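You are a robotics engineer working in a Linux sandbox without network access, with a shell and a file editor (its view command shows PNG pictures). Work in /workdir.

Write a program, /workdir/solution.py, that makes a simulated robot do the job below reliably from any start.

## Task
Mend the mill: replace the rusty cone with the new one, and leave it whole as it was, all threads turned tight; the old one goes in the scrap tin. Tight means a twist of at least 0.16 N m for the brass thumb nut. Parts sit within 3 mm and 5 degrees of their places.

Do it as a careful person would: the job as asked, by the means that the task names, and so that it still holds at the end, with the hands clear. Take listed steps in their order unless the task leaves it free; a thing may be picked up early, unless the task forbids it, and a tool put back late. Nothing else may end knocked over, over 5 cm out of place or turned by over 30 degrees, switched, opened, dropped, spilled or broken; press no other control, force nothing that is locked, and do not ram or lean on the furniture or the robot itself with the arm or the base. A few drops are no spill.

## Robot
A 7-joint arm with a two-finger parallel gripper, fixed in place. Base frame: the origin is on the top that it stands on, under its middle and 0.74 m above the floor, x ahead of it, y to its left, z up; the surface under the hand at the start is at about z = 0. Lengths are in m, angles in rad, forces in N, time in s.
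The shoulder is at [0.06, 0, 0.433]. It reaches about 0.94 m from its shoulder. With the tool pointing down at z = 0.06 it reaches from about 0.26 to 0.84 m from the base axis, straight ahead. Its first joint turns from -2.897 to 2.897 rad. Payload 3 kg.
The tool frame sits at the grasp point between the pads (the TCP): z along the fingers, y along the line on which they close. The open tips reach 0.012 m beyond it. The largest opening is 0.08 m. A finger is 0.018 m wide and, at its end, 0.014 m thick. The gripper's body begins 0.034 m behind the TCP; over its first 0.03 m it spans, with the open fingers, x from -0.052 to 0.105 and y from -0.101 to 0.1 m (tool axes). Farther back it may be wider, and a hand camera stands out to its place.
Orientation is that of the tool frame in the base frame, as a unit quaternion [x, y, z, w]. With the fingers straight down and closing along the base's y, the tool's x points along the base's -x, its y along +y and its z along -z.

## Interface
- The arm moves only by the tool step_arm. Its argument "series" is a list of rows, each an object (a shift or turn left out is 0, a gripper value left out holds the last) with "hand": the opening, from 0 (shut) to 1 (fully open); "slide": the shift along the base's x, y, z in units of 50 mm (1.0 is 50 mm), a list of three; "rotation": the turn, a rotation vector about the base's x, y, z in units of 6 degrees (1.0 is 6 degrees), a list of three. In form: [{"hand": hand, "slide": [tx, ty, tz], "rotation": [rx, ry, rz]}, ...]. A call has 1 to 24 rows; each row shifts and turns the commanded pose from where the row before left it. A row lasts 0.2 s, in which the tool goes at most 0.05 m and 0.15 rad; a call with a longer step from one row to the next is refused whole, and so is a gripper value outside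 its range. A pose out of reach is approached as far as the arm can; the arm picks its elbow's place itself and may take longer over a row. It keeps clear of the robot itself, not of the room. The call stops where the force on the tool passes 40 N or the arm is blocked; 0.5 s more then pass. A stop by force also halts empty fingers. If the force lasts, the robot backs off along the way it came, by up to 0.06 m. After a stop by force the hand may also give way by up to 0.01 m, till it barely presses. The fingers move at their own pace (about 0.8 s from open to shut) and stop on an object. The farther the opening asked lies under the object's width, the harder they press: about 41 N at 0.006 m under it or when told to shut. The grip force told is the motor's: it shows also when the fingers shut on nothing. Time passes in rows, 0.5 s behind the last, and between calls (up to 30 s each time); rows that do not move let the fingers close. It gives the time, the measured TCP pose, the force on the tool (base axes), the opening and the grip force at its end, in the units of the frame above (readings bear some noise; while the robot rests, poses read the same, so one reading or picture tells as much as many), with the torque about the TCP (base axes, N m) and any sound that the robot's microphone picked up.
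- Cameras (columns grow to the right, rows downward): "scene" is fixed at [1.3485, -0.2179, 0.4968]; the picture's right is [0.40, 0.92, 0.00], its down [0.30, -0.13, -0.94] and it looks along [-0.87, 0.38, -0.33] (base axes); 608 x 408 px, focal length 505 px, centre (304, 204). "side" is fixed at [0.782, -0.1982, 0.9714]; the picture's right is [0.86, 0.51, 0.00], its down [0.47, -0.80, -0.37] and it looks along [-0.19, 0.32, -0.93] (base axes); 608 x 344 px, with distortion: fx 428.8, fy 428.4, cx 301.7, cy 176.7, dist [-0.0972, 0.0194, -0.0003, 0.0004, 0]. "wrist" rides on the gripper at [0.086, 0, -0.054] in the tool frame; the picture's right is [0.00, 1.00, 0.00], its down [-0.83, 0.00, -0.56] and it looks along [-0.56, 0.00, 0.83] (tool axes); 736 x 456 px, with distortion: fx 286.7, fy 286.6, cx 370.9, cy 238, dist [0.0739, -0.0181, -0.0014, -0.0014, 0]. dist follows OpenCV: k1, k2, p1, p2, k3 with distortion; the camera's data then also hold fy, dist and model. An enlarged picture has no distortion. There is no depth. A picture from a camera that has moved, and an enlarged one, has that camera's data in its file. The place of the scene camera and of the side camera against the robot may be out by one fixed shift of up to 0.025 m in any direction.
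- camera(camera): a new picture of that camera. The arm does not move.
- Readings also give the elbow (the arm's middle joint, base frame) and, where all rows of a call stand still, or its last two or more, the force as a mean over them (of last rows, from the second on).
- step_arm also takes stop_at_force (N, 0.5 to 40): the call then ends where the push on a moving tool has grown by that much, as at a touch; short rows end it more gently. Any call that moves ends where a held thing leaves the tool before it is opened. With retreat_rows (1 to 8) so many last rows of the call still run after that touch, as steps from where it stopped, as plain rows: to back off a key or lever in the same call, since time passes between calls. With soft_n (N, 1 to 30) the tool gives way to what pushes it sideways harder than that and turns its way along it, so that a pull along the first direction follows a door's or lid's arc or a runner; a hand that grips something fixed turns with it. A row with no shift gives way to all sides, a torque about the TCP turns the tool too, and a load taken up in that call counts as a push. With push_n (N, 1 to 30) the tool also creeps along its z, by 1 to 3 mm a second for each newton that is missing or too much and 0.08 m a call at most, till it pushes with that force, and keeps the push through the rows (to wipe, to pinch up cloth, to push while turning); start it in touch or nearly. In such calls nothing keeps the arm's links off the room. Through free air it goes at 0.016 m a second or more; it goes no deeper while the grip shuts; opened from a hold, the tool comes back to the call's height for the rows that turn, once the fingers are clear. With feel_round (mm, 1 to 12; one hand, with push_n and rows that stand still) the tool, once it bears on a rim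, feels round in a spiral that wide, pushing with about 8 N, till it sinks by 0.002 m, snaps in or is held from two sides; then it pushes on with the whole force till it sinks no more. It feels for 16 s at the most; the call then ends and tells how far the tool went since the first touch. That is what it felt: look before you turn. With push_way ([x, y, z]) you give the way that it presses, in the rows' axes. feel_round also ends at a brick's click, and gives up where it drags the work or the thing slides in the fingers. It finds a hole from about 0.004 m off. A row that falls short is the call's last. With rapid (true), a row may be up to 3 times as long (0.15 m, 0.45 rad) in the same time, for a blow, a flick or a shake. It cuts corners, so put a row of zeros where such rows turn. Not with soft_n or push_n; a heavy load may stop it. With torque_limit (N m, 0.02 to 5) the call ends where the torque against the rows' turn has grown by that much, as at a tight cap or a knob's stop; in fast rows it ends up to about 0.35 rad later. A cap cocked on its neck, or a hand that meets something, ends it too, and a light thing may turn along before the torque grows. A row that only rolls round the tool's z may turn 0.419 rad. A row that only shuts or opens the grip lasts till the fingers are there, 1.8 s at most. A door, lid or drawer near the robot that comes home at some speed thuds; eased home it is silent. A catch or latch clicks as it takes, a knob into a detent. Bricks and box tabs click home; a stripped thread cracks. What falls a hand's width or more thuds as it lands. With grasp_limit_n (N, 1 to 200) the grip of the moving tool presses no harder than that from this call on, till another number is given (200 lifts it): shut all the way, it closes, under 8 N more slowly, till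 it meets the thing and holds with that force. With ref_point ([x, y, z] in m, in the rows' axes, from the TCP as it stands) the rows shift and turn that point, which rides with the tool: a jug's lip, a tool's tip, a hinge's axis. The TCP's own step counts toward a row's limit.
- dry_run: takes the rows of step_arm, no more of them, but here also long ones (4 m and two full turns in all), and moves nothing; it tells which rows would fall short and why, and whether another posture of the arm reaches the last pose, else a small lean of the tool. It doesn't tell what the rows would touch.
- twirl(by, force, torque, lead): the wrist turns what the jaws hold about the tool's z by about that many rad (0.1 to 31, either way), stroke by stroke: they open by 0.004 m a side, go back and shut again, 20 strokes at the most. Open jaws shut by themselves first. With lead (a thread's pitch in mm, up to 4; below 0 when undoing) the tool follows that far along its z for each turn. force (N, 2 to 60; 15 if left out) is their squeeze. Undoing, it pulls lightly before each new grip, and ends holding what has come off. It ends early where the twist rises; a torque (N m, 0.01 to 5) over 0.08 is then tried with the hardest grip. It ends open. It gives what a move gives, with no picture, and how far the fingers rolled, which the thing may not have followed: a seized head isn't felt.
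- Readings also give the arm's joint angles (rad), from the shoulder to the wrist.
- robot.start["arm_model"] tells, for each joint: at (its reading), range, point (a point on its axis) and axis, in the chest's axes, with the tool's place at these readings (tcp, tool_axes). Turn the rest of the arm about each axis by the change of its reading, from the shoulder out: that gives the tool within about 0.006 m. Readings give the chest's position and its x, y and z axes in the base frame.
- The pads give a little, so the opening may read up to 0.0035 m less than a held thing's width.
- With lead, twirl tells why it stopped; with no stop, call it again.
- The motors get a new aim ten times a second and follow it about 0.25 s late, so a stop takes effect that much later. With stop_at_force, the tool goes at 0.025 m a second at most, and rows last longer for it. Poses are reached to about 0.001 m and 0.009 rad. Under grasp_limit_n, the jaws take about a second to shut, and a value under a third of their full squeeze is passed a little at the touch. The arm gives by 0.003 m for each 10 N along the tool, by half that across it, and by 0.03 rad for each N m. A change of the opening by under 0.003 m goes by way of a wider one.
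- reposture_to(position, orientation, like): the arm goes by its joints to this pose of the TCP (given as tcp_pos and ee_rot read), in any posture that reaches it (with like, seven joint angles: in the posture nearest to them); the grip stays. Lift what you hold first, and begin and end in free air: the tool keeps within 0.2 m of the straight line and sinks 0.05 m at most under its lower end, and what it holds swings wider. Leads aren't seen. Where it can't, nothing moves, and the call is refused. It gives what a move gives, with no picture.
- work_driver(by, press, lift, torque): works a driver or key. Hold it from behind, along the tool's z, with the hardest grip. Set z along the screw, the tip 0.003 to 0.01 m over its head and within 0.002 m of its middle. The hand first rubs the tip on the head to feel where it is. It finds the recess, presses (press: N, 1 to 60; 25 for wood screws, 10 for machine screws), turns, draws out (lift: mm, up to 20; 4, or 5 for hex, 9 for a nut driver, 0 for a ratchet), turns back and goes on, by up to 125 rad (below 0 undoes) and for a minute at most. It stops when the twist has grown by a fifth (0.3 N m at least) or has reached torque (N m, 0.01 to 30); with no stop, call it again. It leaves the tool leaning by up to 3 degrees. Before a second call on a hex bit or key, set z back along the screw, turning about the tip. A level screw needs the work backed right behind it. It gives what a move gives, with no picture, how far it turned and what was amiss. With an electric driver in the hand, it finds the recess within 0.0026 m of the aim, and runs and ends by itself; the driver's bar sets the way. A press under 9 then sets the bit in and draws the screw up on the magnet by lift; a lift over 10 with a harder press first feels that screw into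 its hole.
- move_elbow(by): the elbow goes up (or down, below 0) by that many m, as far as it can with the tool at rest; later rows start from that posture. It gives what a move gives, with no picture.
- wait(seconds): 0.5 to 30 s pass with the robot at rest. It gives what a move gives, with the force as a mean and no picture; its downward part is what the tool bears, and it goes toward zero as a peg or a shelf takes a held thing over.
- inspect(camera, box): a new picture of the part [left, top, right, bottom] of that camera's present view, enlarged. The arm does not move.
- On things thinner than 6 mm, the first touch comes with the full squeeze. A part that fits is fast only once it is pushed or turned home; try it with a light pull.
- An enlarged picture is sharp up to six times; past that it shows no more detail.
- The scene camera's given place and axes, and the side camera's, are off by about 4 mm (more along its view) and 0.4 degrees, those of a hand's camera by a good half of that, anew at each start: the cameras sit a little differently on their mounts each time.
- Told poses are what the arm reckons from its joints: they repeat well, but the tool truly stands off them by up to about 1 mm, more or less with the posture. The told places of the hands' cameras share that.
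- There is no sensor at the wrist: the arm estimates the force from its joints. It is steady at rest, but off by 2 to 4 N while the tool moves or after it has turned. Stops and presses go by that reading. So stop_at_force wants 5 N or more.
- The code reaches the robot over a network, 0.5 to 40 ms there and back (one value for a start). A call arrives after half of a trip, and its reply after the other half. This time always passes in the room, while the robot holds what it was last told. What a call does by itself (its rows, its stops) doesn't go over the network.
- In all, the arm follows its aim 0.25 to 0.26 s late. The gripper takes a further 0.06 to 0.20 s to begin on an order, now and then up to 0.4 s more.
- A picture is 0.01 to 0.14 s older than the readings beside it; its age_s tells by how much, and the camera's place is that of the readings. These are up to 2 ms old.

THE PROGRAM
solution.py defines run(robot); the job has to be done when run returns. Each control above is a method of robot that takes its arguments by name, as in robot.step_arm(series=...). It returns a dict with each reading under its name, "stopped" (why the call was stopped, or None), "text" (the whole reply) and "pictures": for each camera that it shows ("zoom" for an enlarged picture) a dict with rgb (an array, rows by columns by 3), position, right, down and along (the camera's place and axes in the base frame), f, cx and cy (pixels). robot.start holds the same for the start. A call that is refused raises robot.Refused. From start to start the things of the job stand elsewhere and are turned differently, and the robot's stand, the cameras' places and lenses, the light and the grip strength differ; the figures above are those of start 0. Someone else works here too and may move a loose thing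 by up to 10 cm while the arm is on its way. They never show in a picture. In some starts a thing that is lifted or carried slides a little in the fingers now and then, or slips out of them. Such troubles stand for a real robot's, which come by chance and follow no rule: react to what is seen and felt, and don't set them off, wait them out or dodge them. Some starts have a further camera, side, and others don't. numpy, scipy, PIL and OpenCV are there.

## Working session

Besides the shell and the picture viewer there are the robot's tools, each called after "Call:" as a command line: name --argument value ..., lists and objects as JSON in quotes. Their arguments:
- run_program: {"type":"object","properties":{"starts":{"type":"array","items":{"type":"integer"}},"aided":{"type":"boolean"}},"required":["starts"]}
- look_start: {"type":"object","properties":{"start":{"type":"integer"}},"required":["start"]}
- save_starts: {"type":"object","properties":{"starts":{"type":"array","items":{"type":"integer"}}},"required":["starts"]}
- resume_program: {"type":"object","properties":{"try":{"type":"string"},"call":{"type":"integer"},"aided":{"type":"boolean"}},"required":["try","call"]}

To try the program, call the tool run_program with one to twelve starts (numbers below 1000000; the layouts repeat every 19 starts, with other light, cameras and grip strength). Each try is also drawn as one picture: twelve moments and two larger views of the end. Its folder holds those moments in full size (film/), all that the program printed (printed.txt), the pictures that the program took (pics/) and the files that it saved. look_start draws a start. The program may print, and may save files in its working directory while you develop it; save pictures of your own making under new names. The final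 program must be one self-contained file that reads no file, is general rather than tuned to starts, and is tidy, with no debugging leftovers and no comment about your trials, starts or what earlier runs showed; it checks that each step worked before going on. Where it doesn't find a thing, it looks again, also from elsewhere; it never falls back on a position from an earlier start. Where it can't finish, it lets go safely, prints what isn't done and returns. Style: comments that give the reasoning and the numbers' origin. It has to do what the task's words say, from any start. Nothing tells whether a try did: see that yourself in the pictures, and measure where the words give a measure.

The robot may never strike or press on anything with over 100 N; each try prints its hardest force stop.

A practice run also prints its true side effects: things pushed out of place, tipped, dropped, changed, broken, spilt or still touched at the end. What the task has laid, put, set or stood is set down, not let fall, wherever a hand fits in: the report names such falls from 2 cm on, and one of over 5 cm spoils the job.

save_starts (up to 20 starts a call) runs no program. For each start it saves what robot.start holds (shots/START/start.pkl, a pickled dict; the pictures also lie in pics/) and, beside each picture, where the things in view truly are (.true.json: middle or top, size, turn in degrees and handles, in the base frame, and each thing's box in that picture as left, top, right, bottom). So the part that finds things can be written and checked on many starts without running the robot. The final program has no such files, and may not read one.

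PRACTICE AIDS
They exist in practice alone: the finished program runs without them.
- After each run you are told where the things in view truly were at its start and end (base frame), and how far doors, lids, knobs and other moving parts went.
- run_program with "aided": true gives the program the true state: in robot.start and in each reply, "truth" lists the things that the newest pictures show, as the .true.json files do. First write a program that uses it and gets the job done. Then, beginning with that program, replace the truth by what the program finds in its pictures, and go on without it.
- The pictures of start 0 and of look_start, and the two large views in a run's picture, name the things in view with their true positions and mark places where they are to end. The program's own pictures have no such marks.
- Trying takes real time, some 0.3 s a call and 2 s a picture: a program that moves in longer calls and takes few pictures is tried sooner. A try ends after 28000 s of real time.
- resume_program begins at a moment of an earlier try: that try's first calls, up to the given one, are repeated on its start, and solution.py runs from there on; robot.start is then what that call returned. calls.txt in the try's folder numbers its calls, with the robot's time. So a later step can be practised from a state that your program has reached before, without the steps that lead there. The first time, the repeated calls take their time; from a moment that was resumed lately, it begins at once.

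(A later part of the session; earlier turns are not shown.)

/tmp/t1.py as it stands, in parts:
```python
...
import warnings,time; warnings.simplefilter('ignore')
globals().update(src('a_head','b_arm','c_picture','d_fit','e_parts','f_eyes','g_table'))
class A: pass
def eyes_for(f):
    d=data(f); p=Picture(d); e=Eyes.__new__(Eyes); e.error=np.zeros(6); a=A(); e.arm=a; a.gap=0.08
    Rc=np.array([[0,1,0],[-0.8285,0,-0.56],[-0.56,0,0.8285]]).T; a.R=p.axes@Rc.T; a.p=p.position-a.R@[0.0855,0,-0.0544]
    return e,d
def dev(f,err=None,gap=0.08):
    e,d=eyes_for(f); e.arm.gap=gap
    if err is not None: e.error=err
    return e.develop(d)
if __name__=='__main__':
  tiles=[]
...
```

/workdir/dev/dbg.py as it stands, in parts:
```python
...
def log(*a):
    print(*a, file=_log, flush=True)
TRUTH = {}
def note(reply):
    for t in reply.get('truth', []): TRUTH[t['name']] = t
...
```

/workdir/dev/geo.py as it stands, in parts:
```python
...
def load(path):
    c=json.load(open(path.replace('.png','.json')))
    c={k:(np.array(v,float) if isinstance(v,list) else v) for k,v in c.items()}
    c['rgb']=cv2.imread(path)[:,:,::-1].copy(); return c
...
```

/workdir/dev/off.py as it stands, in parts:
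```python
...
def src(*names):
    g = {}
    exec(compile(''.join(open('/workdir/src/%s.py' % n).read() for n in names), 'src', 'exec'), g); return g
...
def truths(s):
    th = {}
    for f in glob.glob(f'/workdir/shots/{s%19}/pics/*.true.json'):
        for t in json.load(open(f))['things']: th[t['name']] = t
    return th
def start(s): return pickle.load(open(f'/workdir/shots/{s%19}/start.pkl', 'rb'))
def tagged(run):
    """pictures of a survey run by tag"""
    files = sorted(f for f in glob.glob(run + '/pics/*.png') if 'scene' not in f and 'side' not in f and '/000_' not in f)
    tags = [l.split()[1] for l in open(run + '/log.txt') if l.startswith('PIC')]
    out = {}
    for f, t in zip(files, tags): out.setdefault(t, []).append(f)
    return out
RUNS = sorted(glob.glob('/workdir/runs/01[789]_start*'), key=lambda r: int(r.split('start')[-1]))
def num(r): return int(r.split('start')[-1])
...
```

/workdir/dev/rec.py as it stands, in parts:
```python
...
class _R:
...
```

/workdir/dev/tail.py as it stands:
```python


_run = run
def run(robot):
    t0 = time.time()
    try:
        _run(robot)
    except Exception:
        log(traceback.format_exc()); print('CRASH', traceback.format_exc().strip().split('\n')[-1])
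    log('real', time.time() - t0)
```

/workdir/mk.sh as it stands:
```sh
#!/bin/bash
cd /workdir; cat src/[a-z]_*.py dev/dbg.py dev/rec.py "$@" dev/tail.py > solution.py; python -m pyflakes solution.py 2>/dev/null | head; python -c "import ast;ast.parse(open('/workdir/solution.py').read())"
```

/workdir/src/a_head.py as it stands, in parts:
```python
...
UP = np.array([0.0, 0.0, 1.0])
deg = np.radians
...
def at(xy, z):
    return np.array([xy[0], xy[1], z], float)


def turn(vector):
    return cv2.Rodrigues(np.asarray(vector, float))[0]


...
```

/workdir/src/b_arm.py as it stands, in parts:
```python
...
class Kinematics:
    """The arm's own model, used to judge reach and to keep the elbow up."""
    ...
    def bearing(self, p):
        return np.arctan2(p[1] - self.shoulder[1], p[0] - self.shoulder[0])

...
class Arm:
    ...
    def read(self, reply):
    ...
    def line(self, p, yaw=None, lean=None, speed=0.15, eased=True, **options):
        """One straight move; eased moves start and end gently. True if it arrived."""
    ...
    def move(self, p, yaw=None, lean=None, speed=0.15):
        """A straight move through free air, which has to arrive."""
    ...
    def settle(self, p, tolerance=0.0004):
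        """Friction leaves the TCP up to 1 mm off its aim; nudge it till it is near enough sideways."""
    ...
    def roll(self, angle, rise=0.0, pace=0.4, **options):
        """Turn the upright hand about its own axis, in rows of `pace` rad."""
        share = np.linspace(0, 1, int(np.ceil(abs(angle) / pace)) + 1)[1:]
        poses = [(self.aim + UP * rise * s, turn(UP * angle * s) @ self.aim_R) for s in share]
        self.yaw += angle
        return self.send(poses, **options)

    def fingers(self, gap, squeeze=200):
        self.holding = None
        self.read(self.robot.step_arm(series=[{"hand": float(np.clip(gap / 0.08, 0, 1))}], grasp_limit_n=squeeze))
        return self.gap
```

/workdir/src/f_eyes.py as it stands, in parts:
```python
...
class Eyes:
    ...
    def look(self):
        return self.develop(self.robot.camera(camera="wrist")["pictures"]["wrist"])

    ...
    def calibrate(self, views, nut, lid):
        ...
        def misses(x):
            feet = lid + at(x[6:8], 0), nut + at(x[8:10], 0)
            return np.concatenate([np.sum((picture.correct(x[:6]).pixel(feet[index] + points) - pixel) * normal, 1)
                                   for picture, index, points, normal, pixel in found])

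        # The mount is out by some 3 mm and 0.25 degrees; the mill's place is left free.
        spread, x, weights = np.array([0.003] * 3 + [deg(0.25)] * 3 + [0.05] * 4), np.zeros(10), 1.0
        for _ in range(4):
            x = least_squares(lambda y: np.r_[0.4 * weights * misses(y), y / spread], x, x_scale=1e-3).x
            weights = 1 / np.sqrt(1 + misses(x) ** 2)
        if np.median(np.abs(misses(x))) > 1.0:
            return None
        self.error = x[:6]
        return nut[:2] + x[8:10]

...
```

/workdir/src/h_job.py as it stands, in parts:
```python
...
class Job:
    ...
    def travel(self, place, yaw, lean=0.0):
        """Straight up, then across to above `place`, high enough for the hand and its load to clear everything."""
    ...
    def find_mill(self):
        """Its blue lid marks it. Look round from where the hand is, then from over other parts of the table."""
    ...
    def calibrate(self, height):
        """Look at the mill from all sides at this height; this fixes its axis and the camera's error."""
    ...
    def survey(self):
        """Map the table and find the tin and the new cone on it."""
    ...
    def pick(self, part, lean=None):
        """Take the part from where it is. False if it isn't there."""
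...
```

```bash
cd /workdir && cut -c1-170 runs/022_start19/log.txt | grep -v "TRUE brass thumb" | head -150
```

```text
calibrate  -> True t 20.4 real 14
find_mill -> None t 20.4 real 14
survey -> None t 27.9 real 20
calibrate  -> True t 36.9 real 25
nut top    [0.551  0.1199 0.2024] yaw -60.7 F [2.3, -0.9, 1.5] gap 0.0 q [ 1.   0.4 -0.8  2.4  0.5  0.5  0.9] t 43.3 stopped in row 15: the force on the tool changed by a
undo       [0.5492 0.1203 0.1887] yaw 179.9 F [-7.1, -5.4, -0.5] gap 0.0285 q [ 0.2  0.3  0.1  2.4 -0.   0.4 -2.9] t 51.4 
undo       [0.5499 0.1203 0.1895] yaw 179.9 F [-2.9, -4.8, -1.3] gap 0.0288 q [ 0.2  0.3  0.1  2.4 -0.1  0.4 -2.9] t 63.7 
   # brass thumb nut MOVED [0.55  0.12  0.185] by [0.    0.    0.003] yaw 2 tilt 0 t 75.0 tcp [0.5491 0.1202 0.1902] gap 0.0288
undo       [0.5491 0.1202 0.1902] yaw 179.9 F [-6.3, -5.0, -0.5] gap 0.0288 q [ 0.2  0.3  0.1  2.4 -0.   0.4 -2.9] t 75.0 
undo       [0.5495 0.1203 0.1912] yaw 179.9 F [-5.4, -3.5, -2.5] gap 0.0288 q [ 0.2  0.3  0.1  2.4 -0.   0.5 -2.9] t 83.2 
undo       [0.5493 0.1204 0.1928] yaw 179.9 F [-6.5, -4.6, 0.1] gap 0.0288 q [ 0.2  0.3  0.1  2.4 -0.   0.5 -2.9] t 91.8 
undo       [0.5496 0.1204 0.1939] yaw 179.9 F [-6.9, -5.7, 0.4] gap 0.0288 q [ 0.2  0.3  0.1  2.4 -0.   0.5 -2.9] t 100.5 
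   # brass thumb nut MOVED [0.55  0.12  0.188] by [0.    0.    0.003] yaw -118 tilt 0 t 111.8 tcp [0.5494 0.1202 0.194 ] gap 0.0288
undo       [0.5494 0.1202 0.194 ] yaw 179.9 F [-6.6, -6.8, 0.6] gap 0.0288 q [ 0.1  0.3  0.1  2.4 -0.1  0.5 -2.9] t 111.8 
undo       [0.5496 0.1199 0.1946] yaw 179.9 F [-8.1, -5.1, -0.9] gap 0.0288 q [ 0.1  0.3  0.1  2.4 -0.1  0.5 -2.9] t 120.9 
pull       [0.5496 0.1199 0.1946] yaw 179.9 F [-5.7, -4.2, -8.9] gap 0.0288 q [ 0.1  0.3  0.1  2.4 -0.1  0.5 -2.9] t 121.8 
undo       [0.5497 0.1203 0.1954] yaw 179.9 F [-5.5, -5.3, 0.1] gap 0.0288 q [ 0.1  0.3  0.1  2.4 -0.1  0.5 -2.8] t 134.2 
   # brass thumb nut MOVED [0.552 0.12  0.193] by [0.002 0.    0.005] yaw 1 tilt 0 t 135.2 tcp [0.5513 0.12   0.1982] gap 0.0288
pull       [0.5513 0.12   0.1982] yaw 179.9 F [-3.7, -5.5, -1.1] gap 0.0288 q [ 0.1  0.3  0.1  2.4 -0.1  0.5 -2.8] t 135.2 
unscrew -> None t 136.4 real 89
parking_place -> (array([0.2507, 0.3601, 0.    ]), np.float64(2.617993877991494)) t 136.4 real 90
   # brass thumb nut HELD [0.0006 0.0001 0.0053] yaw -179 tilt 0 t 138.2
  slide nut [-2.  -0.7] [-1.4] share 0.68
   # brass thumb nut free [0.252 0.359 0.008] yaw -29 tilt 0 t 153.2
set_down   -> None t 153.2 real 106
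way_to_grip crank  -> 2.220446049250313e-16 t 153.2 real 106
  slide crank [-2.6 -1.6] [-2.4] share 0.50
pick crank  -> True t 170.0 real 113
parking_place -> (array([0.3707, 0.2001, 0.    ]), np.float64(0.5235987755982987)) t 170.0 real 113
   # mill crank HELD [-0.0342  0.0002 -0.0046] yaw -0 tilt 3 t 172.1
  slide crank [3.2 1.3] [-1.1] share 0.47
   # mill crank free [0.4   0.217 0.019] yaw 30 tilt 0 t 183.7
set_down   -> None t 183.7 real 121
way_to_grip lid  -> 2.220446049250313e-16 t 183.7 real 122
  slide lid [ 0.2 -0. ] [-1.] share 0.77
pick lid  -> True t 196.2 real 128
parking_place -> (array([ 0.4307, -0.0199,  0.    ]), np.float64(0.5235987755982989)) t 196.2 real 128
   # hopper lid HELD [0.0006 0.0002 0.0133] yaw 0 tilt 0 t 198.5
  slide lid [-0.7 -1.5] [-0.1] share 0.68
   # hopper lid free [ 0.431 -0.021  0.012] yaw 30 tilt 0 t 209.4
set_down   -> None t 209.4 real 139
way_to_grip hopper  -> 2.220446049250313e-16 t 209.4 real 139
  slide hopper [-1.8 -0.5] [-1.7] share 0.65
pick hopper  -> True t 226.0 real 146
parking_place -> (array([0.2507, 0.2201, 0.    ]), np.float64(0.0)) t 226.0 real 146
   # brass hopper HELD [-0.0156  0.0416  0.018 ] yaw 2 tilt 1 t 228.5
  slide hopper [-2.  -0.6] [-1.7] share 0.73
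   # brass hopper free [0.249 0.22  0.024] yaw 2 tilt 0 t 240.0
set_down   -> None t 240.0 real 155
tin_place  -> (array([0.7676, 0.1919, 0.004 ]), np.float64(2.2648909683232756)) t 240.0 real 155
way_to_grip rusty cone  -> 3.141592653589793 t 240.0 real 155
  slide rusty cone [8.7 0.3] [-7.3] share 0.47
pick rusty cone  -> True t 258.8 real 162
tin_place  -> (array([0.7676, 0.1919, 0.004 ]), np.float64(2.2648909683232756)) t 258.8 real 162
   # rusty cone HELD [-0.0003  0.0001  0.0421] yaw -180 tilt 0 t 261.0
  check tin moved [ 3.5 -6.1] err [ 2.3 -0.9] yaw err 0.5 share 0.54
tin_place  -> (array([0.7711, 0.186 , 0.004 ]), np.float64(2.55592163772937)) t 263.8 real 167
  slide rusty cone [4.1 2.4] [-0.1] share 0.61
   # rusty cone free [0.771 0.186 0.049] yaw -33 tilt 0 t 275.3
set_down   -> None t 275.3 real 176
way_to_grip new cone  -> 3.141592653589793 t 275.3 real 176
  check new cone moved [ 0.7 -1.3] err [ 0.5 -0.1] yaw err 1.0 share 1.00
way_to_grip new cone  -> 3.1066860685499065 t 282.4 real 179
  check new cone moved [0. 0.] err [ 0.5 -0.1] yaw err 1.0 share 1.00
  slide new cone [-1.1 -0.5] [2.] share 0.90
pick new cone  -> True t 289.1 real 183
   # new cone HELD [0.0003 0.0004 0.0424] yaw -180 tilt 0 t 292.4
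  slide new cone [14.9 10.2] [-4.5] share 0.70
mount      [0.5504 0.12   0.238 ] yaw 0.1 F [0.0, -0.9, -1.7] gap 0.0132 q [ 0.3  0.2 -0.   2.4  0.   0.6  0.2] t 316.2 stopped in row 4: the force on the tool changed by
   above seat 0.067 [0. 0. 0.]
mount      [0.5504 0.1202 0.2383] yaw 0.1 F [-0.7, -0.9, -1.9] gap 0.0129 q [ 0.3  0.2 -0.   2.4  0.   0.6  0.2] t 319.3 stopped in row 5: the force on the tool changed b
   above seat 0.06730000000000003 [0. 0. 0.]
mount      [0.5521 0.1201 0.239 ] yaw 0.1 F [-3.3, 0.1, -1.0] gap 0.0129 q [ 0.3  0.2 -0.   2.4  0.   0.6  0.2] t 325.1 stopped in row 5: the force on the tool changed by
   above seat 0.068 [0.001 0.    0.   ]
mount      [0.5515 0.1206 0.2357] yaw 0.1 F [-5.6, -2.1, 0.5] gap 0.0132 q [ 0.3  0.2 -0.   2.4 -0.   0.6  0.2] t 331.3 stopped in row 7: the force on the tool changed by
   above seat 0.06470000000000001 [0.0005 0.0009 0.    ]
mount      [0.5498 0.1209 0.2045] yaw -0.0 F [2.4, -2.7, -3.0] gap 0.0132 q [ 0.3  0.3 -0.   2.4  0.   0.5  0.2] t 340.8 stopped in row 23: the force on the tool changed 
   above seat 0.0335 [-0.0005  0.0009  0.    ]
mount      [0.5498 0.1203 0.1709] yaw 0.0 F [0.7, -0.4, -0.2] gap 0.0132 q [ 0.2  0.4 -0.   2.4  0.   0.4  0.2] t 352.1 stopped in row 9: the force on the tool changed by
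   above seat -9.999999999998899e-05 [-0.001  0.     0.   ]
   # new cone free [0.55  0.12  0.128] yaw -180 tilt 0 t 353.2
mount -> True t 353.2 real 240
way_to_grip hopper  -> -0.0010786651182870255 t 353.2 real 240
  check hopper moved [-0.5 -0.1] err [ 1.1 -0.1] yaw err 0.0 share 0.98
   # brass hopper MOVED [0.298 0.251 0.024] by [0.049 0.031 0.   ] yaw 2 tilt 0 t 362.2 tcp [0.2498 0.1774 0.0767] gap 0.0162
  check hopper moved [3.5 3.8] err [-44.5 -28.3] yaw err 0.0 share 0.05
pick hopper  -> False t 362.2 real 245
   # brass hopper MOVED [0.311 0.259 0.024] by [0.013 0.008 0.   ] yaw 2 tilt 0 t 365.3 tcp [0.2499 0.1775 0.2802] gap 0.0162
search hopper -> None t 377.3 real 253
way_to_grip hopper  -> -0.7853981633974483 t 377.3 real 253
  check hopper moved [-1.2  0.7] err [0.9 0.6] yaw err 0.0 share 0.90
  check hopper moved [-0.3  0.1] err [0.6 0.6] yaw err 0.0 share 0.97
   # brass hopper MOVED [0.309 0.26  0.024] by [-0.002  0.001  0.   ] yaw 4 tilt 0 t 404.5 tcp [0.2818 0.2293 0.0476] gap 0.0042
  slide hopper [-2.4  0.2] [-0.6] share 0.85
pick hopper  -> True t 404.5 real 265
   # brass hopper HELD [-0.0149  0.0417  0.0186] yaw 49 tilt 0 t 408.1
  slide hopper [-2.6  0.6] [-1.4] share 0.69
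mount      [0.5511 0.0778 0.1402] yaw -0.4 F [-1.9, 0.8, 0.1] gap 0.0039 q [ 0.2  0.8 -0.1  1.7  0.2  1.4  0. ] t 431.7 stopped in row 8: the force on the tool changed by
   above seat -0.00030000000000002247 [0. 0. 0.]
   # brass hopper free [0.549 0.12  0.117] yaw 49 tilt 0 t 432.7
mount -> True t 432.7 real 284
way_to_grip lid  -> 0.5239099216106035 t 432.7 real 284
  check lid moved [ 0.3 -0.1] err [0.3 0.5] yaw err 0.0 share 1.00
  check lid moved [-0. -0.] err [0.3 0.5] yaw err 0.0 share 0.99
  slide lid [-0.3 -2.6] [0.8] share 0.60
pick lid  -> True t 450.4 real 294
   # hopper lid HELD [0.0002 0.0001 0.0131] yaw -0 tilt 0 t 454.2
  slide lid [ 0.3 -0.6] [-0.6] share 0.86
mount      [0.5511 0.1205 0.1583] yaw 0.2 F [0.6, 0.4, -0.7] gap 0.0291 q [ 0.3  0.4 -0.1  2.4  0.1  0.4  0.2] t 471.1 stopped in row 7: the force on the tool changed by 
   above seat -0.0007000000000000062 [0. 0. 0.]
   # hopper lid free [0.551 0.12  0.146] yaw 0 tilt 0 t 472.0
mount -> True t 472.0 real 316
way_to_grip crank  -> 0.5239168468999047 t 472.0 real 316
  check crank moved [-0.1 -0.7] err [ 1.2 -0.2] yaw err -0.1 share 0.85
way_to_grip crank  -> 0.5220995443650827 t 479.7 real 320
  check crank moved [-0.8 -0.3] err [ 0.4 -0.6] yaw err -0.3 share 0.72
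  slide crank [1.7 1.4] [-3.] share 0.66
pick crank  -> True t 487.7 real 325
   # mill crank HELD [-0.0353  0.0002 -0.0051] yaw 0 tilt 0 t 491.7
  slide crank [3.9 4.6] [-9.6] share 0.56
   # mill crank SLID [-0.0357  0.0002 -0.003 ] by [-0.0004 -0.0001  0.0021] yaw 1 tilt 4 t 500.5 tcp [0.5513 0.1197 0.1862] gap 0.0291
mount      [0.5513 0.1197 0.1862] yaw 0.2 F [-0.1, -1.1, -1.1] gap 0.0291 q [ 0.3  0.3 -0.1  2.4  0.1  0.4  0.2] t 500.5 stopped in row 14: the force on the tool changed 
   above seat 0.015199999999999991 [0. 0. 0.]
mount      [0.5505 0.1202 0.1743] yaw 0.2 F [-0.4, -0.1, -0.3] gap 0.0291 q [ 0.3  0.4 -0.1  2.4  0.1  0.4  0.2] t 508.5 stopped in row 4: the force on the tool changed b
   above seat 0.0032999999999999974 [0. 0. 0.]
mount      [0.5508 0.1203 0.1768] yaw 0.5 F [-2.7, -2.4, -0.4] gap 0.0291 q [ 0.3  0.4 -0.1  2.4  0.1  0.4  0.2] t 515.0 stopped in row 4: the force on the tool changed b
   above seat 0.0058 [0.001 0.    0.   ]
   # new cone MOVED [0.55  0.12  0.131] by [0.    0.    0.003] yaw -179 tilt 1 t 516.5 tcp [0.5508 0.1202 0.1797] gap 0.0291
   # new cone MOVED [0.55  0.12  0.128] by [ 0.     0.    -0.003] yaw -179 tilt 1 t 520.8 tcp [0.5509 0.1208 0.1773] gap 0.0291
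mount      [0.5509 0.1208 0.1773] yaw 0.2 F [-5.3, -3.0, 1.8] gap 0.0291 q [ 0.3  0.4 -0.1  2.4  0.1  0.4  0.2] t 520.8 stopped in row 3: the force on the tool changed by
   above seat 0.0063 [0.0005 0.0009 0.    ]
   # new cone MOVED [0.55  0.12  0.131] by [0.    0.    0.003] yaw -179 tilt 0 t 524.4 tcp [0.5506 0.1209 0.1808] gap 0.0291
   # new cone MOVED [0.55  0.12  0.128] by [ 0.     0.    -0.003] yaw -179 tilt 0 t 525.7 tcp [0.5503 0.1208 0.1778] gap 0.0291
mount      [0.5505 0.1207 0.1778] yaw 0.3 F [-0.3, -1.1, -0.2] gap 0.0291 q [ 0.3  0.4 -0.1  2.4  0.1  0.4  0.2] t 526.9 stopped in row 3: the force on the tool changed b
   above seat 0.0068000000000000005 [-0.0005  0.0009  0.    ]
   # new cone MOVED [0.55  0.12  0.131] by [0.    0.    0.003] yaw -179 tilt 0 t 528.3 tcp [0.5502 0.1208 0.1804] gap 0.0291
   # new cone MOVED [0.55  0.12  0.128] by [ 0.     0.    -0.003] yaw -179 tilt 0 t 532.5 tcp [0.55   0.1206 0.1778] gap 0.0291
mount      [0.5503 0.1205 0.1768] yaw 0.3 F [0.2, -0.1, 0.2] gap 0.0291 q [ 0.3  0.4 -0.1  2.4  0.1  0.4  0.2] t 533.8 stopped in row 4: the force on the tool changed by 
   above seat 0.0058 [-0.001  0.     0.   ]
   # new cone MOVED [0.55  0.12  0.131] by [0.    0.    0.003] yaw -179 tilt 0 t 536.0 tcp [0.55   0.1202 0.1797] gap 0.0291
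   # new cone MOVED [0.55  0.12  0.128] by [ 0.     0.    -0.003] yaw -179 tilt 0 t 539.5 tcp [0.5502 0.1195 0.1772] gap 0.0291
mount      [0.5502 0.1195 0.1772] yaw 0.3 F [2.4, 2.0, -3.2] gap 0.0291 q [ 0.3  0.4 -0.1  2.4  0.1  0.4  0.2] t 539.5 stopped in row 3: the force on the tool changed by 
   above seat 0.006199999999999983 [-0.0005 -0.0009  0.    ]
   # new cone MOVED [0.55  0.12  0.131] by [0.    0.    0.003] yaw -179 tilt 0 t 540.9 tcp [0.5502 0.1196 0.1798] gap 0.0291
   # new cone MOVED [0.55  0.12  0.128] by [ 0.     0.    -0.003] yaw -179 tilt 1 t 545.4 tcp [0.5508 0.1196 0.1774] gap 0.0291
mount      [0.5508 0.1196 0.1774] yaw 0.6 F [0.5, 1.9, -0.6] gap 0.0291 q [ 0.3  0.4 -0.1  2.4  0.1  0.4  0.2] t 545.4 stopped in row 4: the force on the tool changed by 
   above seat 0.006399999999999989 [ 0.0005 -0.0009  0.    ]
   # new cone MOVED [0.55  0.12  0.131] by [0.    0.    0.003] yaw -179 tilt 1 t 546.8 tcp [0.5507 0.1199 0.1801] gap 0.0291
   # new cone MOVED [0.55  0.12  0.128] by [ 0.     0.    -0.003] yaw -179 tilt 1 t 551.2 tcp [0.551  0.1203 0.1778] gap 0.0291
mount      [0.551  0.1203 0.1778] yaw 0.7 F [-4.4, 1.0, -0.1] gap 0.0291 q [ 0.3  0.4 -0.1  2.4  0.1  0.5  0.2] t 551.2 stopped in row 4: the force on the tool changed by
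```

```bash
cd /workdir && cut -c1-170 runs/022_start19/log.txt | grep -v "TRUE mill crank" | tail -n +175 | grep -v "cone MOVED" | head -60; cat > dev/e15.py <<'E'
def run(robot):
    note(robot.start); j=Job(_R(robot)); a=j.arm; j.find_mill(); log('mill1',j.mill,j.eyes.error); a.fingers(0.05); j.calibrate(0.215); log('mill2',j.mill,j.eyes.error, 'true',TRUTH['brass thumb nut']['centre'])
    b=a.kin.bearing(j.mill); M=j.mill.copy(); rows=[]
    a.fingers(0.04); a.move(at(M,0.188),speed=0.03)
    for k,q7 in enumerate(np.r_[np.linspace(-2.9,1.3,7),np.linspace(1.3,-2.9,7)]):
        a.roll(b-q7-a.yaw); a.settle(at(M,0.188)); p0=a.p.copy()
        a.fingers(0,30); y=a.R[:,1]; 
        log('q7 %.1f'%q7,'before %.2f after %.2f'%(1e3*(p0-M)@y,1e3*(a.p-M)@y),'tilt',np.round(a.R[:2,2]*1e3,1),'gap',a.gap,'q',np.round(a.q,1)); rows.append(np.r_[y[:2],1,1e3*(a.p-M)@y])
        a.fingers(0.04)
    rows=np.array(rows); x=np.linalg.lstsq(rows[:,:3],rows[:,3],rcond=None)[0]; log('fit',x,'res',np.round(rows[:,:3]@x-rows[:,3],2))
    a.move(at(M,0.3))
E
./mk.sh dev/e15.py
```

```text
mount -> True t 577.5 real 408
way_to_grip nut  -> 2.6132986639217295 t 577.5 real 408
  check nut moved [ 1.3 -0.7] err [ 0.1 -0. ] yaw err 0.0 share 0.69
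  check nut moved [ 0.1 -0.2] err [ 0.3 -0.2] yaw err 0.0 share 0.67
  slide nut [4.4 3.7] [-4.6] share 0.55
pick nut  -> True t 596.7 real 418
   # brass thumb nut HELD [-0.      0.0001  0.0056] yaw -179 tilt 0 t 600.8
  slide nut [4.1 3.4] [-3.] share 0.44
nut on     [0.5507 0.1202 0.1961] yaw 179.8 F [1.3, -0.6, 0.1] gap 0.0285 q [ 0.5  0.3 -0.2  2.4  0.1  0.5 -3. ] t 610.5 stopped in row 9: the force on the tool changed b
   TRUE brass thumb nut [0.55, 0.12, 0.19] 1.0 0 [0.182, 0.198]
   # brass thumb nut free [0.55 0.12 0.19] yaw 1 tilt 0 t 611.2
in         [0.5498 0.1207 0.195 ] yaw -60.9 F [-4.8, 10.1, 14.9] gap 0.0288 q [ 1.2  0.5 -0.9  2.3  0.8  0.6  0.8] t 619.6 
   TRUE brass thumb nut [0.55, 0.12, 0.189] 120.0 0 [0.181, 0.197]
in         [0.5498 0.1208 0.1939] yaw -60.4 F [-0.8, 6.4, 6.5] gap 0.0288 q [ 1.2  0.5 -0.9  2.3  0.8  0.6  0.8] t 633.7 
   TRUE brass thumb nut [0.55, 0.12, 0.188] -121.0 0 [0.18, 0.196]
   # brass thumb nut MOVED [0.55  0.12  0.187] by [ 0.     0.    -0.003] yaw -2 tilt 0 t 644.1 tcp [0.5492 0.1212 0.1928] gap 0.0288
in         [0.5492 0.1212 0.1928] yaw -60.7 F [1.4, 9.9, 4.4] gap 0.0288 q [ 1.2  0.5 -0.9  2.3  0.8  0.6  0.8] t 644.1 
   TRUE brass thumb nut [0.55, 0.12, 0.187] -2.0 0 [0.179, 0.195]
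in         [0.5497 0.1209 0.1916] yaw -60.7 F [1.3, 4.2, 3.2] gap 0.0288 q [ 1.2  0.5 -0.9  2.3  0.8  0.6  0.8] t 654.4 
   TRUE brass thumb nut [0.55, 0.12, 0.186] 118.0 0 [0.178, 0.194]
in         [0.5495 0.1209 0.1901] yaw -60.7 F [0.3, 7.5, 2.3] gap 0.0288 q [ 1.2  0.5 -0.9  2.3  0.7  0.6  0.8] t 664.2 
   TRUE brass thumb nut [0.55, 0.12, 0.185] -122.0 0 [0.177, 0.193]
in         [0.5498 0.1207 0.19  ] yaw -60.7 F [-2.3, 6.8, 5.5] gap 0.0288 q [ 1.2  0.5 -0.8  2.3  0.7  0.6  0.8] t 677.4 
   TRUE brass thumb nut [0.55, 0.12, 0.185] -2.0 0 [0.177, 0.193]
   # brass thumb nut MOVED [0.55  0.12  0.184] by [ 0.     0.    -0.003] yaw 118 tilt 0 t 687.8 tcp [0.5498 0.1207 0.1888] gap 0.0288
in         [0.5498 0.1207 0.1888] yaw -60.7 F [1.8, 7.3, 0.8] gap 0.0288 q [ 1.1  0.5 -0.8  2.3  0.7  0.6  0.8] t 687.8 
   TRUE brass thumb nut [0.55, 0.12, 0.184] 118.0 0 [0.176, 0.192]
in         [0.5497 0.1206 0.1881] yaw -60.7 F [2.2, 8.2, 3.9] gap 0.0288 q [ 1.1  0.5 -0.8  2.3  0.7  0.6  0.8] t 700.4 
   TRUE brass thumb nut [0.55, 0.12, 0.183] -122.0 0 [0.175, 0.191]
in         [0.5499 0.1203 0.1874] yaw -60.7 F [2.3, 5.7, 4.7] gap 0.0288 q [ 1.1  0.5 -0.8  2.3  0.7  0.6  0.8] t 710.7 
   TRUE brass thumb nut [0.55, 0.12, 0.182] 1.0 0 [0.174, 0.19]
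in         [0.5505 0.1192 0.1872] yaw -60.7 F [1.2, 7.2, 4.9] gap 0.0288 q [ 1.1  0.5 -0.8  2.3  0.7  0.6  0.8] t 721.8 
   TRUE brass thumb nut [0.55, 0.12, 0.182] 0.0 0 [0.174, 0.19]
in         [0.5505 0.1197 0.187 ] yaw -60.7 F [5.7, 4.8, 0.8] gap 0.0288 q [ 1.1  0.5 -0.8  2.3  0.7  0.6  0.8] t 735.5 
   TRUE brass thumb nut [0.55, 0.12, 0.182] 0.0 0 [0.174, 0.19]
in         [0.5507 0.12   0.1872] yaw 170.5 F [-0.6, 1.1, 0.7] gap 0.0294 q [ 0.3  0.3 -0.1  2.4  0.1  0.4 -2.8] t 741.9 stopped in row 2: the torque grew by the amount a
   TRUE brass thumb nut [0.55, 0.12, 0.182] 1.0 0 [0.174, 0.19]
screw_on -> True t 742.8 real 522
twirl      [0.5506 0.1201 0.1887] yaw -111.9 F [6.9, 7.9, 0.5] gap 0.0444 q [ 0.9  0.4 -0.6  2.4  0.5  0.5  1.9] t 754.9 
   TRUE brass thumb nut [0.55, 0.12, 0.182] 0.0 0 [0.174, 0.19]
clock: 754.9
tcp_pos: [0.5506, 0.1201, 0.1887]
ee_rot: [0.828, 0.56, -0.001, 0.001]
ft_force: [6.9, 7.9, 0.5]
mean force: [6.41, 8.13, 0.78]
wrist_torque: [-1.59, 1.38, -0.74]
finger_gap: 0.0444
gripper_force: 0.1
joint angles: [0.888, 0.396, -0.597, 2.356, 0.464, 0.499, 1.866]
elbow: [0.2129, 0.114
nut top    [0.5507 0.1205 0.2026] yaw -61.2 F [0.0, 2.1, 0.1] gap 0.0 q [ 0.7  0.3 -0.5  2.4  0.3  0.5  1.1] t 763.7 stopped in row 16: the force on the tool changed by a
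nut height 0.00020000000000000573
real 533.1245040893555
```

Call:
run_program --starts '[19,25,29]' --aided true

```text
start 19: the program ran to its end; ended at 93 s after 91 calls; force stops 0; side effects: none; picture: runs/023_start19/film.png
truly, at the start (base frame, m): new cone middle [0.715, 0.081, 0.045], turned -3.0 degrees; brass hopper middle [0.55, 0.12, 0.117], turned 0.0 degrees; hopper lid middle [0.55, 0.12, 0.146], turned 0.0 degrees; mill crank middle [0.585, 0.12, 0.176], turned 0.0 degrees; brass thumb nut middle [0.55, 0.12, 0.182], turned 0.0 degrees; scrap top [0.792, 0.193, 0.004], turned 0.0 degrees
truly, at the end (base frame, m): new cone middle [0.715, 0.081, 0.045], turned -3.0 degrees; brass hopper middle [0.55, 0.12, 0.117], turned 0.0 degrees; hopper lid middle [0.55, 0.12, 0.146], turned 0.0 degrees; mill crank middle [0.585, 0.12, 0.176], turned 0.0 degrees; brass thumb nut middle [0.55, 0.12, 0.182], turned 0.0 degrees; scrap top [0.792, 0.193, 0.004], turned 0.0 degrees; poppy mill leaflet middle [0.635, 0.398, 0.133], turned 0.0 degrees; scrap tin middle [0.792, 0.193, 0.015], turned 0.0 degrees

start 25: the program ran to its end; ended at 97 s after 93 calls; force stops 0; side effects: none; picture: runs/023_start25/film.png
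truly, at the start (base frame, m): new cone middle [-0.01, -0.521, 0.045], turned -85.0 degrees; brass hopper middle [0.12, -0.35, 0.117], turned -90.0 degrees; hopper lid middle [0.12, -0.35, 0.146], turned -90.0 degrees; mill crank middle [0.12, -0.385, 0.176], turned -90.0 degrees; brass thumb nut middle [0.12, -0.35, 0.182], turned -90.0 degrees; scrap top [0.168, -0.705, 0.004], turned -59.0 degrees; poppy mill leaflet middle [0.466, -0.438, 0.133], turned -92.0 degrees
truly, at the end (base frame, m): new cone middle [-0.01, -0.521, 0.045], turned -85.0 degrees; brass hopper middle [0.12, -0.35, 0.117], turned -90.0 degrees; hopper lid middle [0.12, -0.35, 0.146], turned -90.0 degrees; mill crank middle [0.12, -0.385, 0.176], turned -90.0 degrees; brass thumb nut middle [0.12, -0.35, 0.182], turned -90.0 degrees; scrap top [0.168, -0.705, 0.004], turned -59.0 degrees; poppy mill leaflet middle [0.466, -0.438, 0.133], turned -92.0 degrees

start 29: the program ran to its end; ended at 102 s after 95 calls; force stops 0; side effects: none; picture: runs/023_start29/film.png
truly, at the start (base frame, m): new cone middle [0.431, -0.2, 0.045], turned -54.0 degrees; brass hopper middle [0.332, -0.233, 0.117], turned -45.0 degrees; hopper lid middle [0.332, -0.233, 0.146], turned -45.0 degrees; mill crank middle [0.357, -0.258, 0.176], turned -45.0 degrees; brass thumb nut middle [0.332, -0.233, 0.182], turned -45.0 degrees; scrap top [0.47, -0.395, 0.004], turned 133.0 degrees; poppy mill leaflet middle [0.594, -0.127, 0.133], turned -53.0 degrees; scrap tin middle [0.47, -0.395, 0.015], turned 133.0 degrees
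truly, at the end (base frame, m): new cone middle [0.431, -0.2, 0.045], turned -54.0 degrees; brass hopper middle [0.332, -0.233, 0.117], turned -45.0 degrees; hopper lid middle [0.332, -0.233, 0.146], turned -45.0 degrees; mill crank middle [0.357, -0.258, 0.176], turned -45.0 degrees; brass thumb nut middle [0.332, -0.233, 0.182], turned -45.0 degrees; scrap top [0.47, -0.395, 0.004], turned 133.0 degrees; poppy mill leaflet middle [0.594, -0.127, 0.133], turned -53.0 degrees; scrap tin middle [0.47, -0.395, 0.015], turned 133.0 degrees
```

```bash
cd /workdir && cut -c1-150 runs/023_start19/log.txt; grep -h "mill\|fit" runs/023_start2[59]/log.txt
```

```text
calibrate  -> True t 19.9 real 29
find_mill -> None t 19.9 real 29
mill1 [0.5507 0.1202 0.    ] [-0.0006  0.0013 -0.0038  0.0009 -0.0008 -0.0003]
calibrate  -> True t 28.1 real 44
mill2 [0.5507 0.1201 0.    ] [-0.0008  0.0017 -0.0036  0.0028 -0.0003  0.0001] true [0.55, 0.12, 0.182]
q7 -2.9 before 0.21 after -0.19 tilt [-2.  0.] gap 0.0288 q [-0.5  0.4  0.6  2.4 -0.5  0.5 -2.5]
q7 -2.2 before 0.13 after 0.41 tilt [-1.9  0.7] gap 0.0294 q [-0.3  0.4  0.5  2.4 -0.4  0.5 -1.9]
q7 -1.5 before 0.41 after 0.81 tilt [ 0.2 -2.8] gap 0.0294 q [-0.2  0.4  0.4  2.4 -0.3  0.5 -1.3]
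q7 -0.8 before 0.58 after 1.28 tilt [-2.7  0.7] gap 0.0288 q [-0.1  0.3  0.3  2.4 -0.2  0.5 -0.7]
q7 -0.1 before 0.20 after 0.51 tilt [-5.9 -1. ] gap 0.0294 q [ 0.1  0.3  0.1  2.4 -0.1  0.5 -0. ]
q7 0.6 before -0.62 after -0.58 tilt [-2.3 -1.6] gap 0.0294 q [ 0.2  0.3  0.   2.4 -0.   0.4  0.6]
q7 1.3 before -0.55 after -0.95 tilt [-3.5  2. ] gap 0.0288 q [ 0.3  0.3 -0.1  2.4  0.1  0.4  1.2]
q7 1.3 before -0.53 after -0.93 tilt [-3.5  2. ] gap 0.0288 q [ 0.3  0.3 -0.1  2.4  0.1  0.4  1.2]
q7 0.6 before -0.33 after -0.70 tilt [-4.3 -1.3] gap 0.0294 q [ 0.2  0.3  0.   2.4 -0.   0.4  0.6]
q7 -0.1 before -0.83 after -0.39 tilt [-1.3 -4.3] gap 0.0294 q [ 0.1  0.3  0.1  2.4 -0.1  0.4 -0. ]
q7 -0.8 before 1.42 after 1.50 tilt [-4.5 -0.2] gap 0.0288 q [-0.   0.3  0.3  2.4 -0.2  0.5 -0.7]
q7 -1.5 before 0.64 after 1.05 tilt [-1.3 -1.5] gap 0.0294 q [-0.2  0.4  0.4  2.4 -0.3  0.5 -1.3]
q7 -2.2 before 0.41 after 0.91 tilt [ 0.5 -4.4] gap 0.0294 q [-0.3  0.4  0.5  2.4 -0.4  0.5 -1.9]
q7 -2.9 before 0.31 after -0.19 tilt [2. 0.] gap 0.0288 q [-0.4  0.4  0.6  2.4 -0.5  0.5 -2.5]
fit [-1.2141  0.0347 -0.1019] res [ 0.06  0.24  0.28 -0.32 -0.18  0.09 -0.19 -0.21  0.2   0.73 -0.54  0.04 -0.25  0.06]
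real 124.71455216407776
find_mill -> None t 19.8 real 28
mill1 [ 0.1208 -0.3506  0.    ] [-0.0001 -0.0019  0.0005 -0.0003  0.0021  0.0015]
mill2 [ 0.1209 -0.3505  0.    ] [-0.0003 -0.0018  0.0007  0.0004  0.0032  0.0005] true [0.12, -0.35, 0.182]
fit [-0.5611  0.856  -0.0611] res [ 0.05  0.07 -0.28 -0.28 -0.29 -0.18 -0.33  0.14  0.42  0.26  0.24  0.15  0.07 -0.05]
find_mill -> None t 21.9 real 30
mill1 [ 0.332  -0.2339  0.    ] [-0.0009  0.0004  0.0013  0.      0.0028  0.0021]
mill2 [ 0.332  -0.2338  0.    ] [-0.001   0.0003  0.0016 -0.0002  0.0033  0.002 ] true [0.332, -0.233, 0.182]
fit [ 0.0694  0.6654 -0.1803] res [-0.08 -0.02 -0.53 -0.19 -0.11  0.45 -0.13 -0.13 -0.44  0.55  0.    0.29  0.05  0.29]
```

```bash
cd /workdir && cat > /tmp/t4.py <<'E'
exec(open('/tmp/t1.py').read().split("if __name__")[0])
code=open('/workdir/src/f_eyes.py').read().replace("return nut[:2] + x[8:10]","return nut[:2] + x[8:10], lid[:2]+x[6:8], np.median(np.abs(misses(x)))")
G=src('a_head','b_arm','c_picture','d_fit','e_parts'); exec(code,G); Eyes=G['Eyes']
for r in RUNS:
    s=num(r); T=truths(s); M=at(T['brass hopper']['centre'],0); Y=deg(T['brass hopper']['yaw']); t=tagged(r)
    F=turn(UP*Y); M=F@np.round(F.T@M,2); k=Kinematics(start(s)); B=turn(UP*k.bearing(M))
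    e=eyes_for(t['cal'][0])[0]; V=[dev(f) for f in t['cal']]; out=''
    for v in (V[:3],V[3:],V):
        n,l,res=e.calibrate(v,M+UP*0.174,M+UP*0.134); out+=' | nut %s lid %s'%(np.round((F.T@(at(n,0)-M))[:2]*1e3,1),np.round((F.T@(at(l,0)-M))[:2]*1e3,1))
    print(s,'yaw',round(np.degrees(Y)),'b',round(np.degrees(k.bearing(M))),out,'%.2f'%res)
E
python /tmp/t4.py
```

```text
2 yaw 0 b 15  | nut [ 0.4 -0.8] lid [ 0.4 -0.9] | nut [ 0.3 -0.7] lid [ 0.2 -0.8] | nut [ 0.3 -0.8] lid [ 0.3 -0.9] 0.46Traceback (most recent call last):
  File "/tmp/t4.py", line 7, in <module>
    e=eyes_for(t['cal'][0])[0]; V=[dev(f) for f in t['cal']]; out=''
               ~^^^^^^^
KeyError: 'cal'
```

```bash
cd /workdir && sed -i "s/runs\/01\[789\]_start/runs\/01[78]_start/" dev/off.py && python /tmp/t4.py
```

```text
2 yaw 0 b 15  | nut [ 0.4 -0.8] lid [ 0.4 -0.9] | nut [ 0.3 -0.7] lid [ 0.2 -0.8] | nut [ 0.3 -0.8] lid [ 0.3 -0.9] 0.46
19 yaw 0 b 14  | nut [0.7 0.2] lid [0.8 0.1] | nut [0.8 0.2] lid [0.8 0.1] | nut [0.8 0.2] lid [0.8 0.1] 0.37
20 yaw 0 b 15  | nut [-0.2 -0.2] lid [-0.3 -0.3] | nut [-0.3 -0. ] lid [-0.4 -0.2] | nut [-0.3 -0.1] lid [-0.4 -0.2] 0.44
22 yaw 45 b 59  | nut [ 0.2 -0.1] lid [ 0.1 -0.3] | nut [ 0.2 -0.4] lid [ 0.2 -0.5] | nut [ 0.2 -0.3] lid [ 0.1 -0.4] 0.46
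23 yaw 0 b 14  | nut [-0.  -0.8] lid [-0.1 -1. ] | nut [ 0.  -0.5] lid [ 0.  -0.5] | nut [-0.  -0.7] lid [-0.1 -0.9] 0.53
24 yaw 45 b 69  | nut [0.2 1.1] lid [0.3 1.1] | nut [0.2 0.7] lid [0.3 0.8] | nut [0.2 1. ] lid [0.3 1. ] 0.59
25 yaw -90 b -80  | nut [0.5 0.7] lid [0.5 0.7] | nut [0.4 0.7] lid [0.5 0.7] | nut [0.5 0.7] lid [0.5 0.7] 0.34
26 yaw 45 b 67  | nut [-0.4 -0.7] lid [-0.5 -0.8] | nut [-0.5 -0.6] lid [-0.5 -0.6] | nut [-0.5 -0.6] lid [-0.5 -0.8] 0.38
27 yaw -45 b -34  | nut [-0.3 -0.6] lid [-0.3 -0.7] | nut [-0.3 -0.6] lid [-0.4 -0.6] | nut [-0.3 -0.6] lid [-0.3 -0.7] 0.36
28 yaw 0 b 14  | nut [-0.1  0.4] lid [-0.1  0.3] | nut [0.2 0.3] lid [0.1 0.3] | nut [0.1 0.4] lid [-0.   0.3] 0.42
29 yaw -45 b -41  | nut [ 0.4 -0.3] lid [ 0.4 -0.4] | nut [ 0.2 -0.5] lid [ 0.1 -0.5] | nut [ 0.3 -0.4] lid [ 0.2 -0.4] 0.53
30 yaw 0 b 17  | nut [-0.3  0.8] lid [-0.4  0.6] | nut [-0.4  0.6] lid [-0.5  0.6] | nut [-0.4  0.7] lid [-0.5  0.6] 0.36
31 yaw 45 b 34  | nut [ 0.4 -0.3] lid [ 0.4 -0.3] | nut [ 0.4 -0.8] lid [ 0.5 -0.7] | nut [ 0.4 -0.6] lid [ 0.4 -0.5] 0.58
```

```bash
cd /workdir && cat > dev/e15.py <<'E'
def run(robot):
    note(robot.start); j=Job(_R(robot)); a=j.arm; j.find_mill(); log('mill1',j.mill,j.eyes.error,'true',TRUTH['brass thumb nut']['centre']); j.survey()
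    j.pick(j.new); M=j.mill; b=a.kin.bearing(M); j.travel(M,b-1.3); rng=np.random.default_rng(0); j.eyes.look(); rows=[]; out=[]
    for q7 in (1.3,0.25,-0.8,-1.85,-2.9):
        a.roll(b-q7-a.yaw,pace=0.15); j.eyes.look(); D=[]
        for k in range(12):
            a.line(at(M,0.3)+rng.uniform(-0.004,0.004,3)); t=[t for t in a.reply['truth'] if t['name']=='new cone'][0]; d=(np.array(t['centre'])-a.p)*1e3
            D.append(d); rows.append(np.c_[np.eye(3),a.R]); out.append(d)
        log('q7',q7,np.mean(D,0),np.std(D,0),np.round(a.q,1))
    A=np.vstack(rows)[:,:5]; y=np.concatenate(out); k=np.arange(len(y))%3<2; A=np.vstack(rows)[k]; 
    x=np.linalg.lstsq(A[:,[0,1,3,4]],y[k]-A[:,5]*43,rcond=None)[0]; log('fit true-told',x[:2],'in hand',x[2:])
E
./mk.sh dev/e15.py
```

```text
(no output)
```

Call:
run_program --starts '[19,25]' --aided true

```text
start 19: the program ran to its end; ended at 110 s after 113 calls; force stops 0; side effects: pm cone is still touched; picture: runs/024_start19/film.png
truly, at the start (base frame, m): new cone middle [0.715, 0.081, 0.045], turned -3.0 degrees; brass hopper middle [0.55, 0.12, 0.117], turned 0.0 degrees; hopper lid middle [0.55, 0.12, 0.146], turned 0.0 degrees; mill crank middle [0.585, 0.12, 0.176], turned 0.0 degrees; brass thumb nut middle [0.55, 0.12, 0.182], turned 0.0 degrees; scrap top [0.792, 0.193, 0.004], turned 0.0 degrees
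truly, at the end (base frame, m): new cone middle [0.554, 0.123, 0.259], turned 0.0 degrees; brass hopper middle [0.55, 0.12, 0.117], turned 0.0 degrees; hopper lid middle [0.55, 0.12, 0.146], turned 0.0 degrees; mill crank middle [0.585, 0.12, 0.176], turned 0.0 degrees; brass thumb nut middle [0.55, 0.12, 0.182], turned 0.0 degrees; scrap top [0.792, 0.193, 0.004], turned 0.0 degrees; poppy mill leaflet middle [0.635, 0.398, 0.133], turned 0.0 degrees; scrap tin middle [0.792, 0.193, 0.015], turned 0.0 degrees

start 25: the program ran to its end; ended at 104 s after 114 calls; force stops 0; side effects: pm cone is still touched; picture: runs/024_start25/film.png
truly, at the start (base frame, m): new cone middle [-0.01, -0.521, 0.045], turned -85.0 degrees; brass hopper middle [0.12, -0.35, 0.117], turned -90.0 degrees; hopper lid middle [0.12, -0.35, 0.146], turned -90.0 degrees; mill crank middle [0.12, -0.385, 0.176], turned -90.0 degrees; brass thumb nut middle [0.12, -0.35, 0.182], turned -90.0 degrees; scrap top [0.168, -0.705, 0.004], turned -59.0 degrees; poppy mill leaflet middle [0.466, -0.438, 0.133], turned -92.0 degrees
truly, at the end (base frame, m): new cone middle [0.124, -0.349, 0.259], turned 176.0 degrees; brass hopper middle [0.12, -0.35, 0.117], turned -90.0 degrees; hopper lid middle [0.12, -0.35, 0.146], turned -90.0 degrees; mill crank middle [0.12, -0.385, 0.176], turned -90.0 degrees; brass thumb nut middle [0.12, -0.35, 0.182], turned -90.0 degrees; scrap top [0.168, -0.705, 0.004], turned -59.0 degrees; poppy mill leaflet middle [0.466, -0.438, 0.133], turned -92.0 degrees
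```

```bash
cd /workdir && cut -c1-150 runs/024_start*/log.txt | grep "mill1\|q7\|fit\|check\|Error\|#"
```

```text
mill1 [0.5508 0.1201 0.    ] [-0.0007  0.0012 -0.0037  0.0007 -0.0009 -0.0003] true [0.55, 0.12, 0.182]
  check new cone moved [-1.1  0.8] err [ 0.7 -0.1] yaw err 0.0 share 1.00
  check new cone moved [-0.3  0.4] err [0.4 0.2] yaw err 1.0 share 1.00
   # new cone HELD [-0.0004  0.0005  0.0432] yaw -180 tilt 0 t 43.7
q7 1.3 [  0.55    -0.75   -43.0333] [0.3096 0.2872 0.3118] [ 0.3  0.1 -0.   2.4  0.   0.7  1.3]
q7 0.25 [  0.725   -0.275  -43.1083] [0.3086 0.3295 0.3904] [ 0.2  0.1  0.   2.4 -0.   0.7  0.3]
q7 -0.8 [  0.1667   0.5417 -42.975 ] [0.3091 0.2465 0.2586] [ 0.2  0.1  0.   2.4 -0.   0.7 -0.8]
q7 -1.85 [ -0.4417   0.3667 -43.125 ] [0.266  0.2718 0.3166] [ 0.2  0.1  0.1  2.4 -0.   0.7 -1.8]
q7 -2.9 [ -0.6083  -0.5167 -43.025 ] [0.3353 0.2478 0.2487] [ 0.1  0.1  0.1  2.3 -0.   0.7 -2.9]
fit true-told [ 0.0244 -0.1796] in hand [-0.7675  0.1494]
mill1 [ 0.1209 -0.3506  0.    ] [-0.0001 -0.0017  0.0004  0.0003  0.002   0.0015] true [0.12, -0.35, 0.182]
  check new cone moved [ 1.4 -1. ] err [ 0.3 -0.6] yaw err 0.0 share 1.00
  check new cone moved [-0.2 -0.1] err [ 0.1 -0.7] yaw err 0.0 share 1.00
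   # new cone HELD [-0.0002  0.0001  0.0428] yaw 90 tilt 0 t 49.0
q7 1.3 [ -0.0917   0.3667 -42.6833] [0.2253 0.2718 0.3716] [-1.4 -0.4 -0.   2.8 -0.   0.7  1.3]
q7 0.25 [ -0.0917   0.2833 -42.5   ] [0.3707 0.2577 0.2646] [-1.2 -0.4 -0.2  2.8 -0.1  0.7  0.3]
q7 -0.8 [ -0.25    -0.0083 -42.475 ] [0.1443 0.3303 0.3515] [-1.1 -0.4 -0.4  2.8 -0.2  0.7 -0.6]
q7 -1.85 [ -0.05    -0.1417 -42.575 ] [0.2398 0.2564 0.2278] [-0.9 -0.4 -0.6  2.8 -0.4  0.7 -1.6]
q7 -2.9 [  0.15    -0.0583 -42.4833] [0.2021 0.3278 0.2911] [-0.7 -0.5 -0.8  2.8 -0.5  0.7 -2.5]
fit true-told [-0.0123  0.1796] in hand [ 0.0146 -0.0588]
```

```bash
cd /workdir && cat > /tmp/t5.py <<'E'
import pickle,numpy as np
np.set_printoptions(precision=2,suppress=True,linewidth=150)
for run in ('022_start19','024_start25'):
  for r in pickle.load(open('runs/%s/rec.pkl'%run,'rb'))[::2]:
    d=r['data']; print(r['kind'],r['name'],r['p'],'yaw %.0f'%np.degrees(np.arctan2(-r['R'][0,1],r['R'][1,1])),1e3*r['R'].T@(np.array(d['position'])-r['p']),1e3*r['R'].T@d['along'],d.get('age_s'),d['position'])
E
python /tmp/t5.py
```

```text
slide nut [0.25 0.36 0.28] yaw 150 [ 86.44   0.14 -53.96] [-563.58   -1.76  826.06] 0.035 [0.32 0.32 0.33]
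slide crank [0.37 0.2  0.28] yaw 30 [ 84.94  -0.58 -54.59] [-561.66    0.14  827.29] 0.028 [0.3  0.16 0.33]
slide lid [ 0.43 -0.02  0.28] yaw 30 [ 85.27  -0.37 -54.43] [-563.72   -1.17  826.  ] 0.018 [ 0.36 -0.06  0.33]
slide hopper [0.25 0.18 0.28] yaw -0 [ 85.52  -0.4  -54.82] [-562.46    1.17  826.84] 0.027 [0.23 0.18 0.38]
check tin [0.77 0.19 0.29] yaw 130 [ 86.41  -0.15 -54.09] [-562.63   -0.71  826.74] 0.034 [0.82 0.13 0.35]
check new cone [0.71 0.08 0.19] yaw 180 [ 86.     0.37 -54.38] [-561.27   -0.22  827.74] 0.028 [0.8  0.08 0.24]
slide new cone [0.72 0.08 0.09] yaw 178 [ 86.35   0.38 -54.32] [-560.87   -0.87  827.9 ] 0.025 [0.8  0.08 0.14]
check hopper [0.25 0.18 0.15] yaw 0 [ 85.05  -0.48 -54.52] [-563.21    0.8   826.3 ] 0.024 [0.23 0.18 0.25]
check hopper [0.28 0.23 0.15] yaw -45 [ 84.77   0.13 -54.97] [-560.94    0.43  827.92] 0.03 [0.27 0.24 0.25]
slide hopper [0.28 0.23 0.05] yaw -45 [ 84.89   0.11 -54.39] [-562.77    1.96  826.59] 0.032 [0.27 0.24 0.15]
check lid [ 0.43 -0.02  0.12] yaw 30 [ 85.2   -0.08 -54.01] [-562.65    0.21  826.72] 0.029 [ 0.36 -0.06  0.18]
slide lid [ 0.43 -0.02  0.02] yaw 30 [ 84.98  -0.9  -54.51] [-562.94    0.51  826.52] 0.03 [ 0.36 -0.06  0.08]
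check crank [0.37 0.2  0.11] yaw 30 [ 85.42  -0.74 -54.29] [-562.86    0.68  826.52] 0.014 [0.3  0.16 0.17]
slide crank [0.37 0.2  0.01] yaw 30 [ 85.25  -0.46 -54.66] [-562.11    0.96  827.01] 0.027 [0.3  0.16 0.07]
check nut [0.25 0.36 0.11] yaw 150 [ 86.27  -0.15 -54.2 ] [-561.72   -1.77  827.3 ] 0.039 [0.33 0.32 0.17]
slide nut [0.25 0.36 0.01] yaw 150 [ 86.37   0.02 -54.2 ] [-561.64   -1.23  827.4 ] 0.023 [0.33 0.32 0.07]
check new cone [-0.01 -0.52  0.19] yaw 180 [ 86.02  -0.13 -54.56] [-562.32    2.28  826.96] 0.023 [ 0.07 -0.52  0.24]
slide new cone [-0.01 -0.52  0.09] yaw -175 [ 86.41  -0.27 -54.15] [-562.59    3.17  826.68] 0.025 [ 0.08 -0.52  0.14]
```

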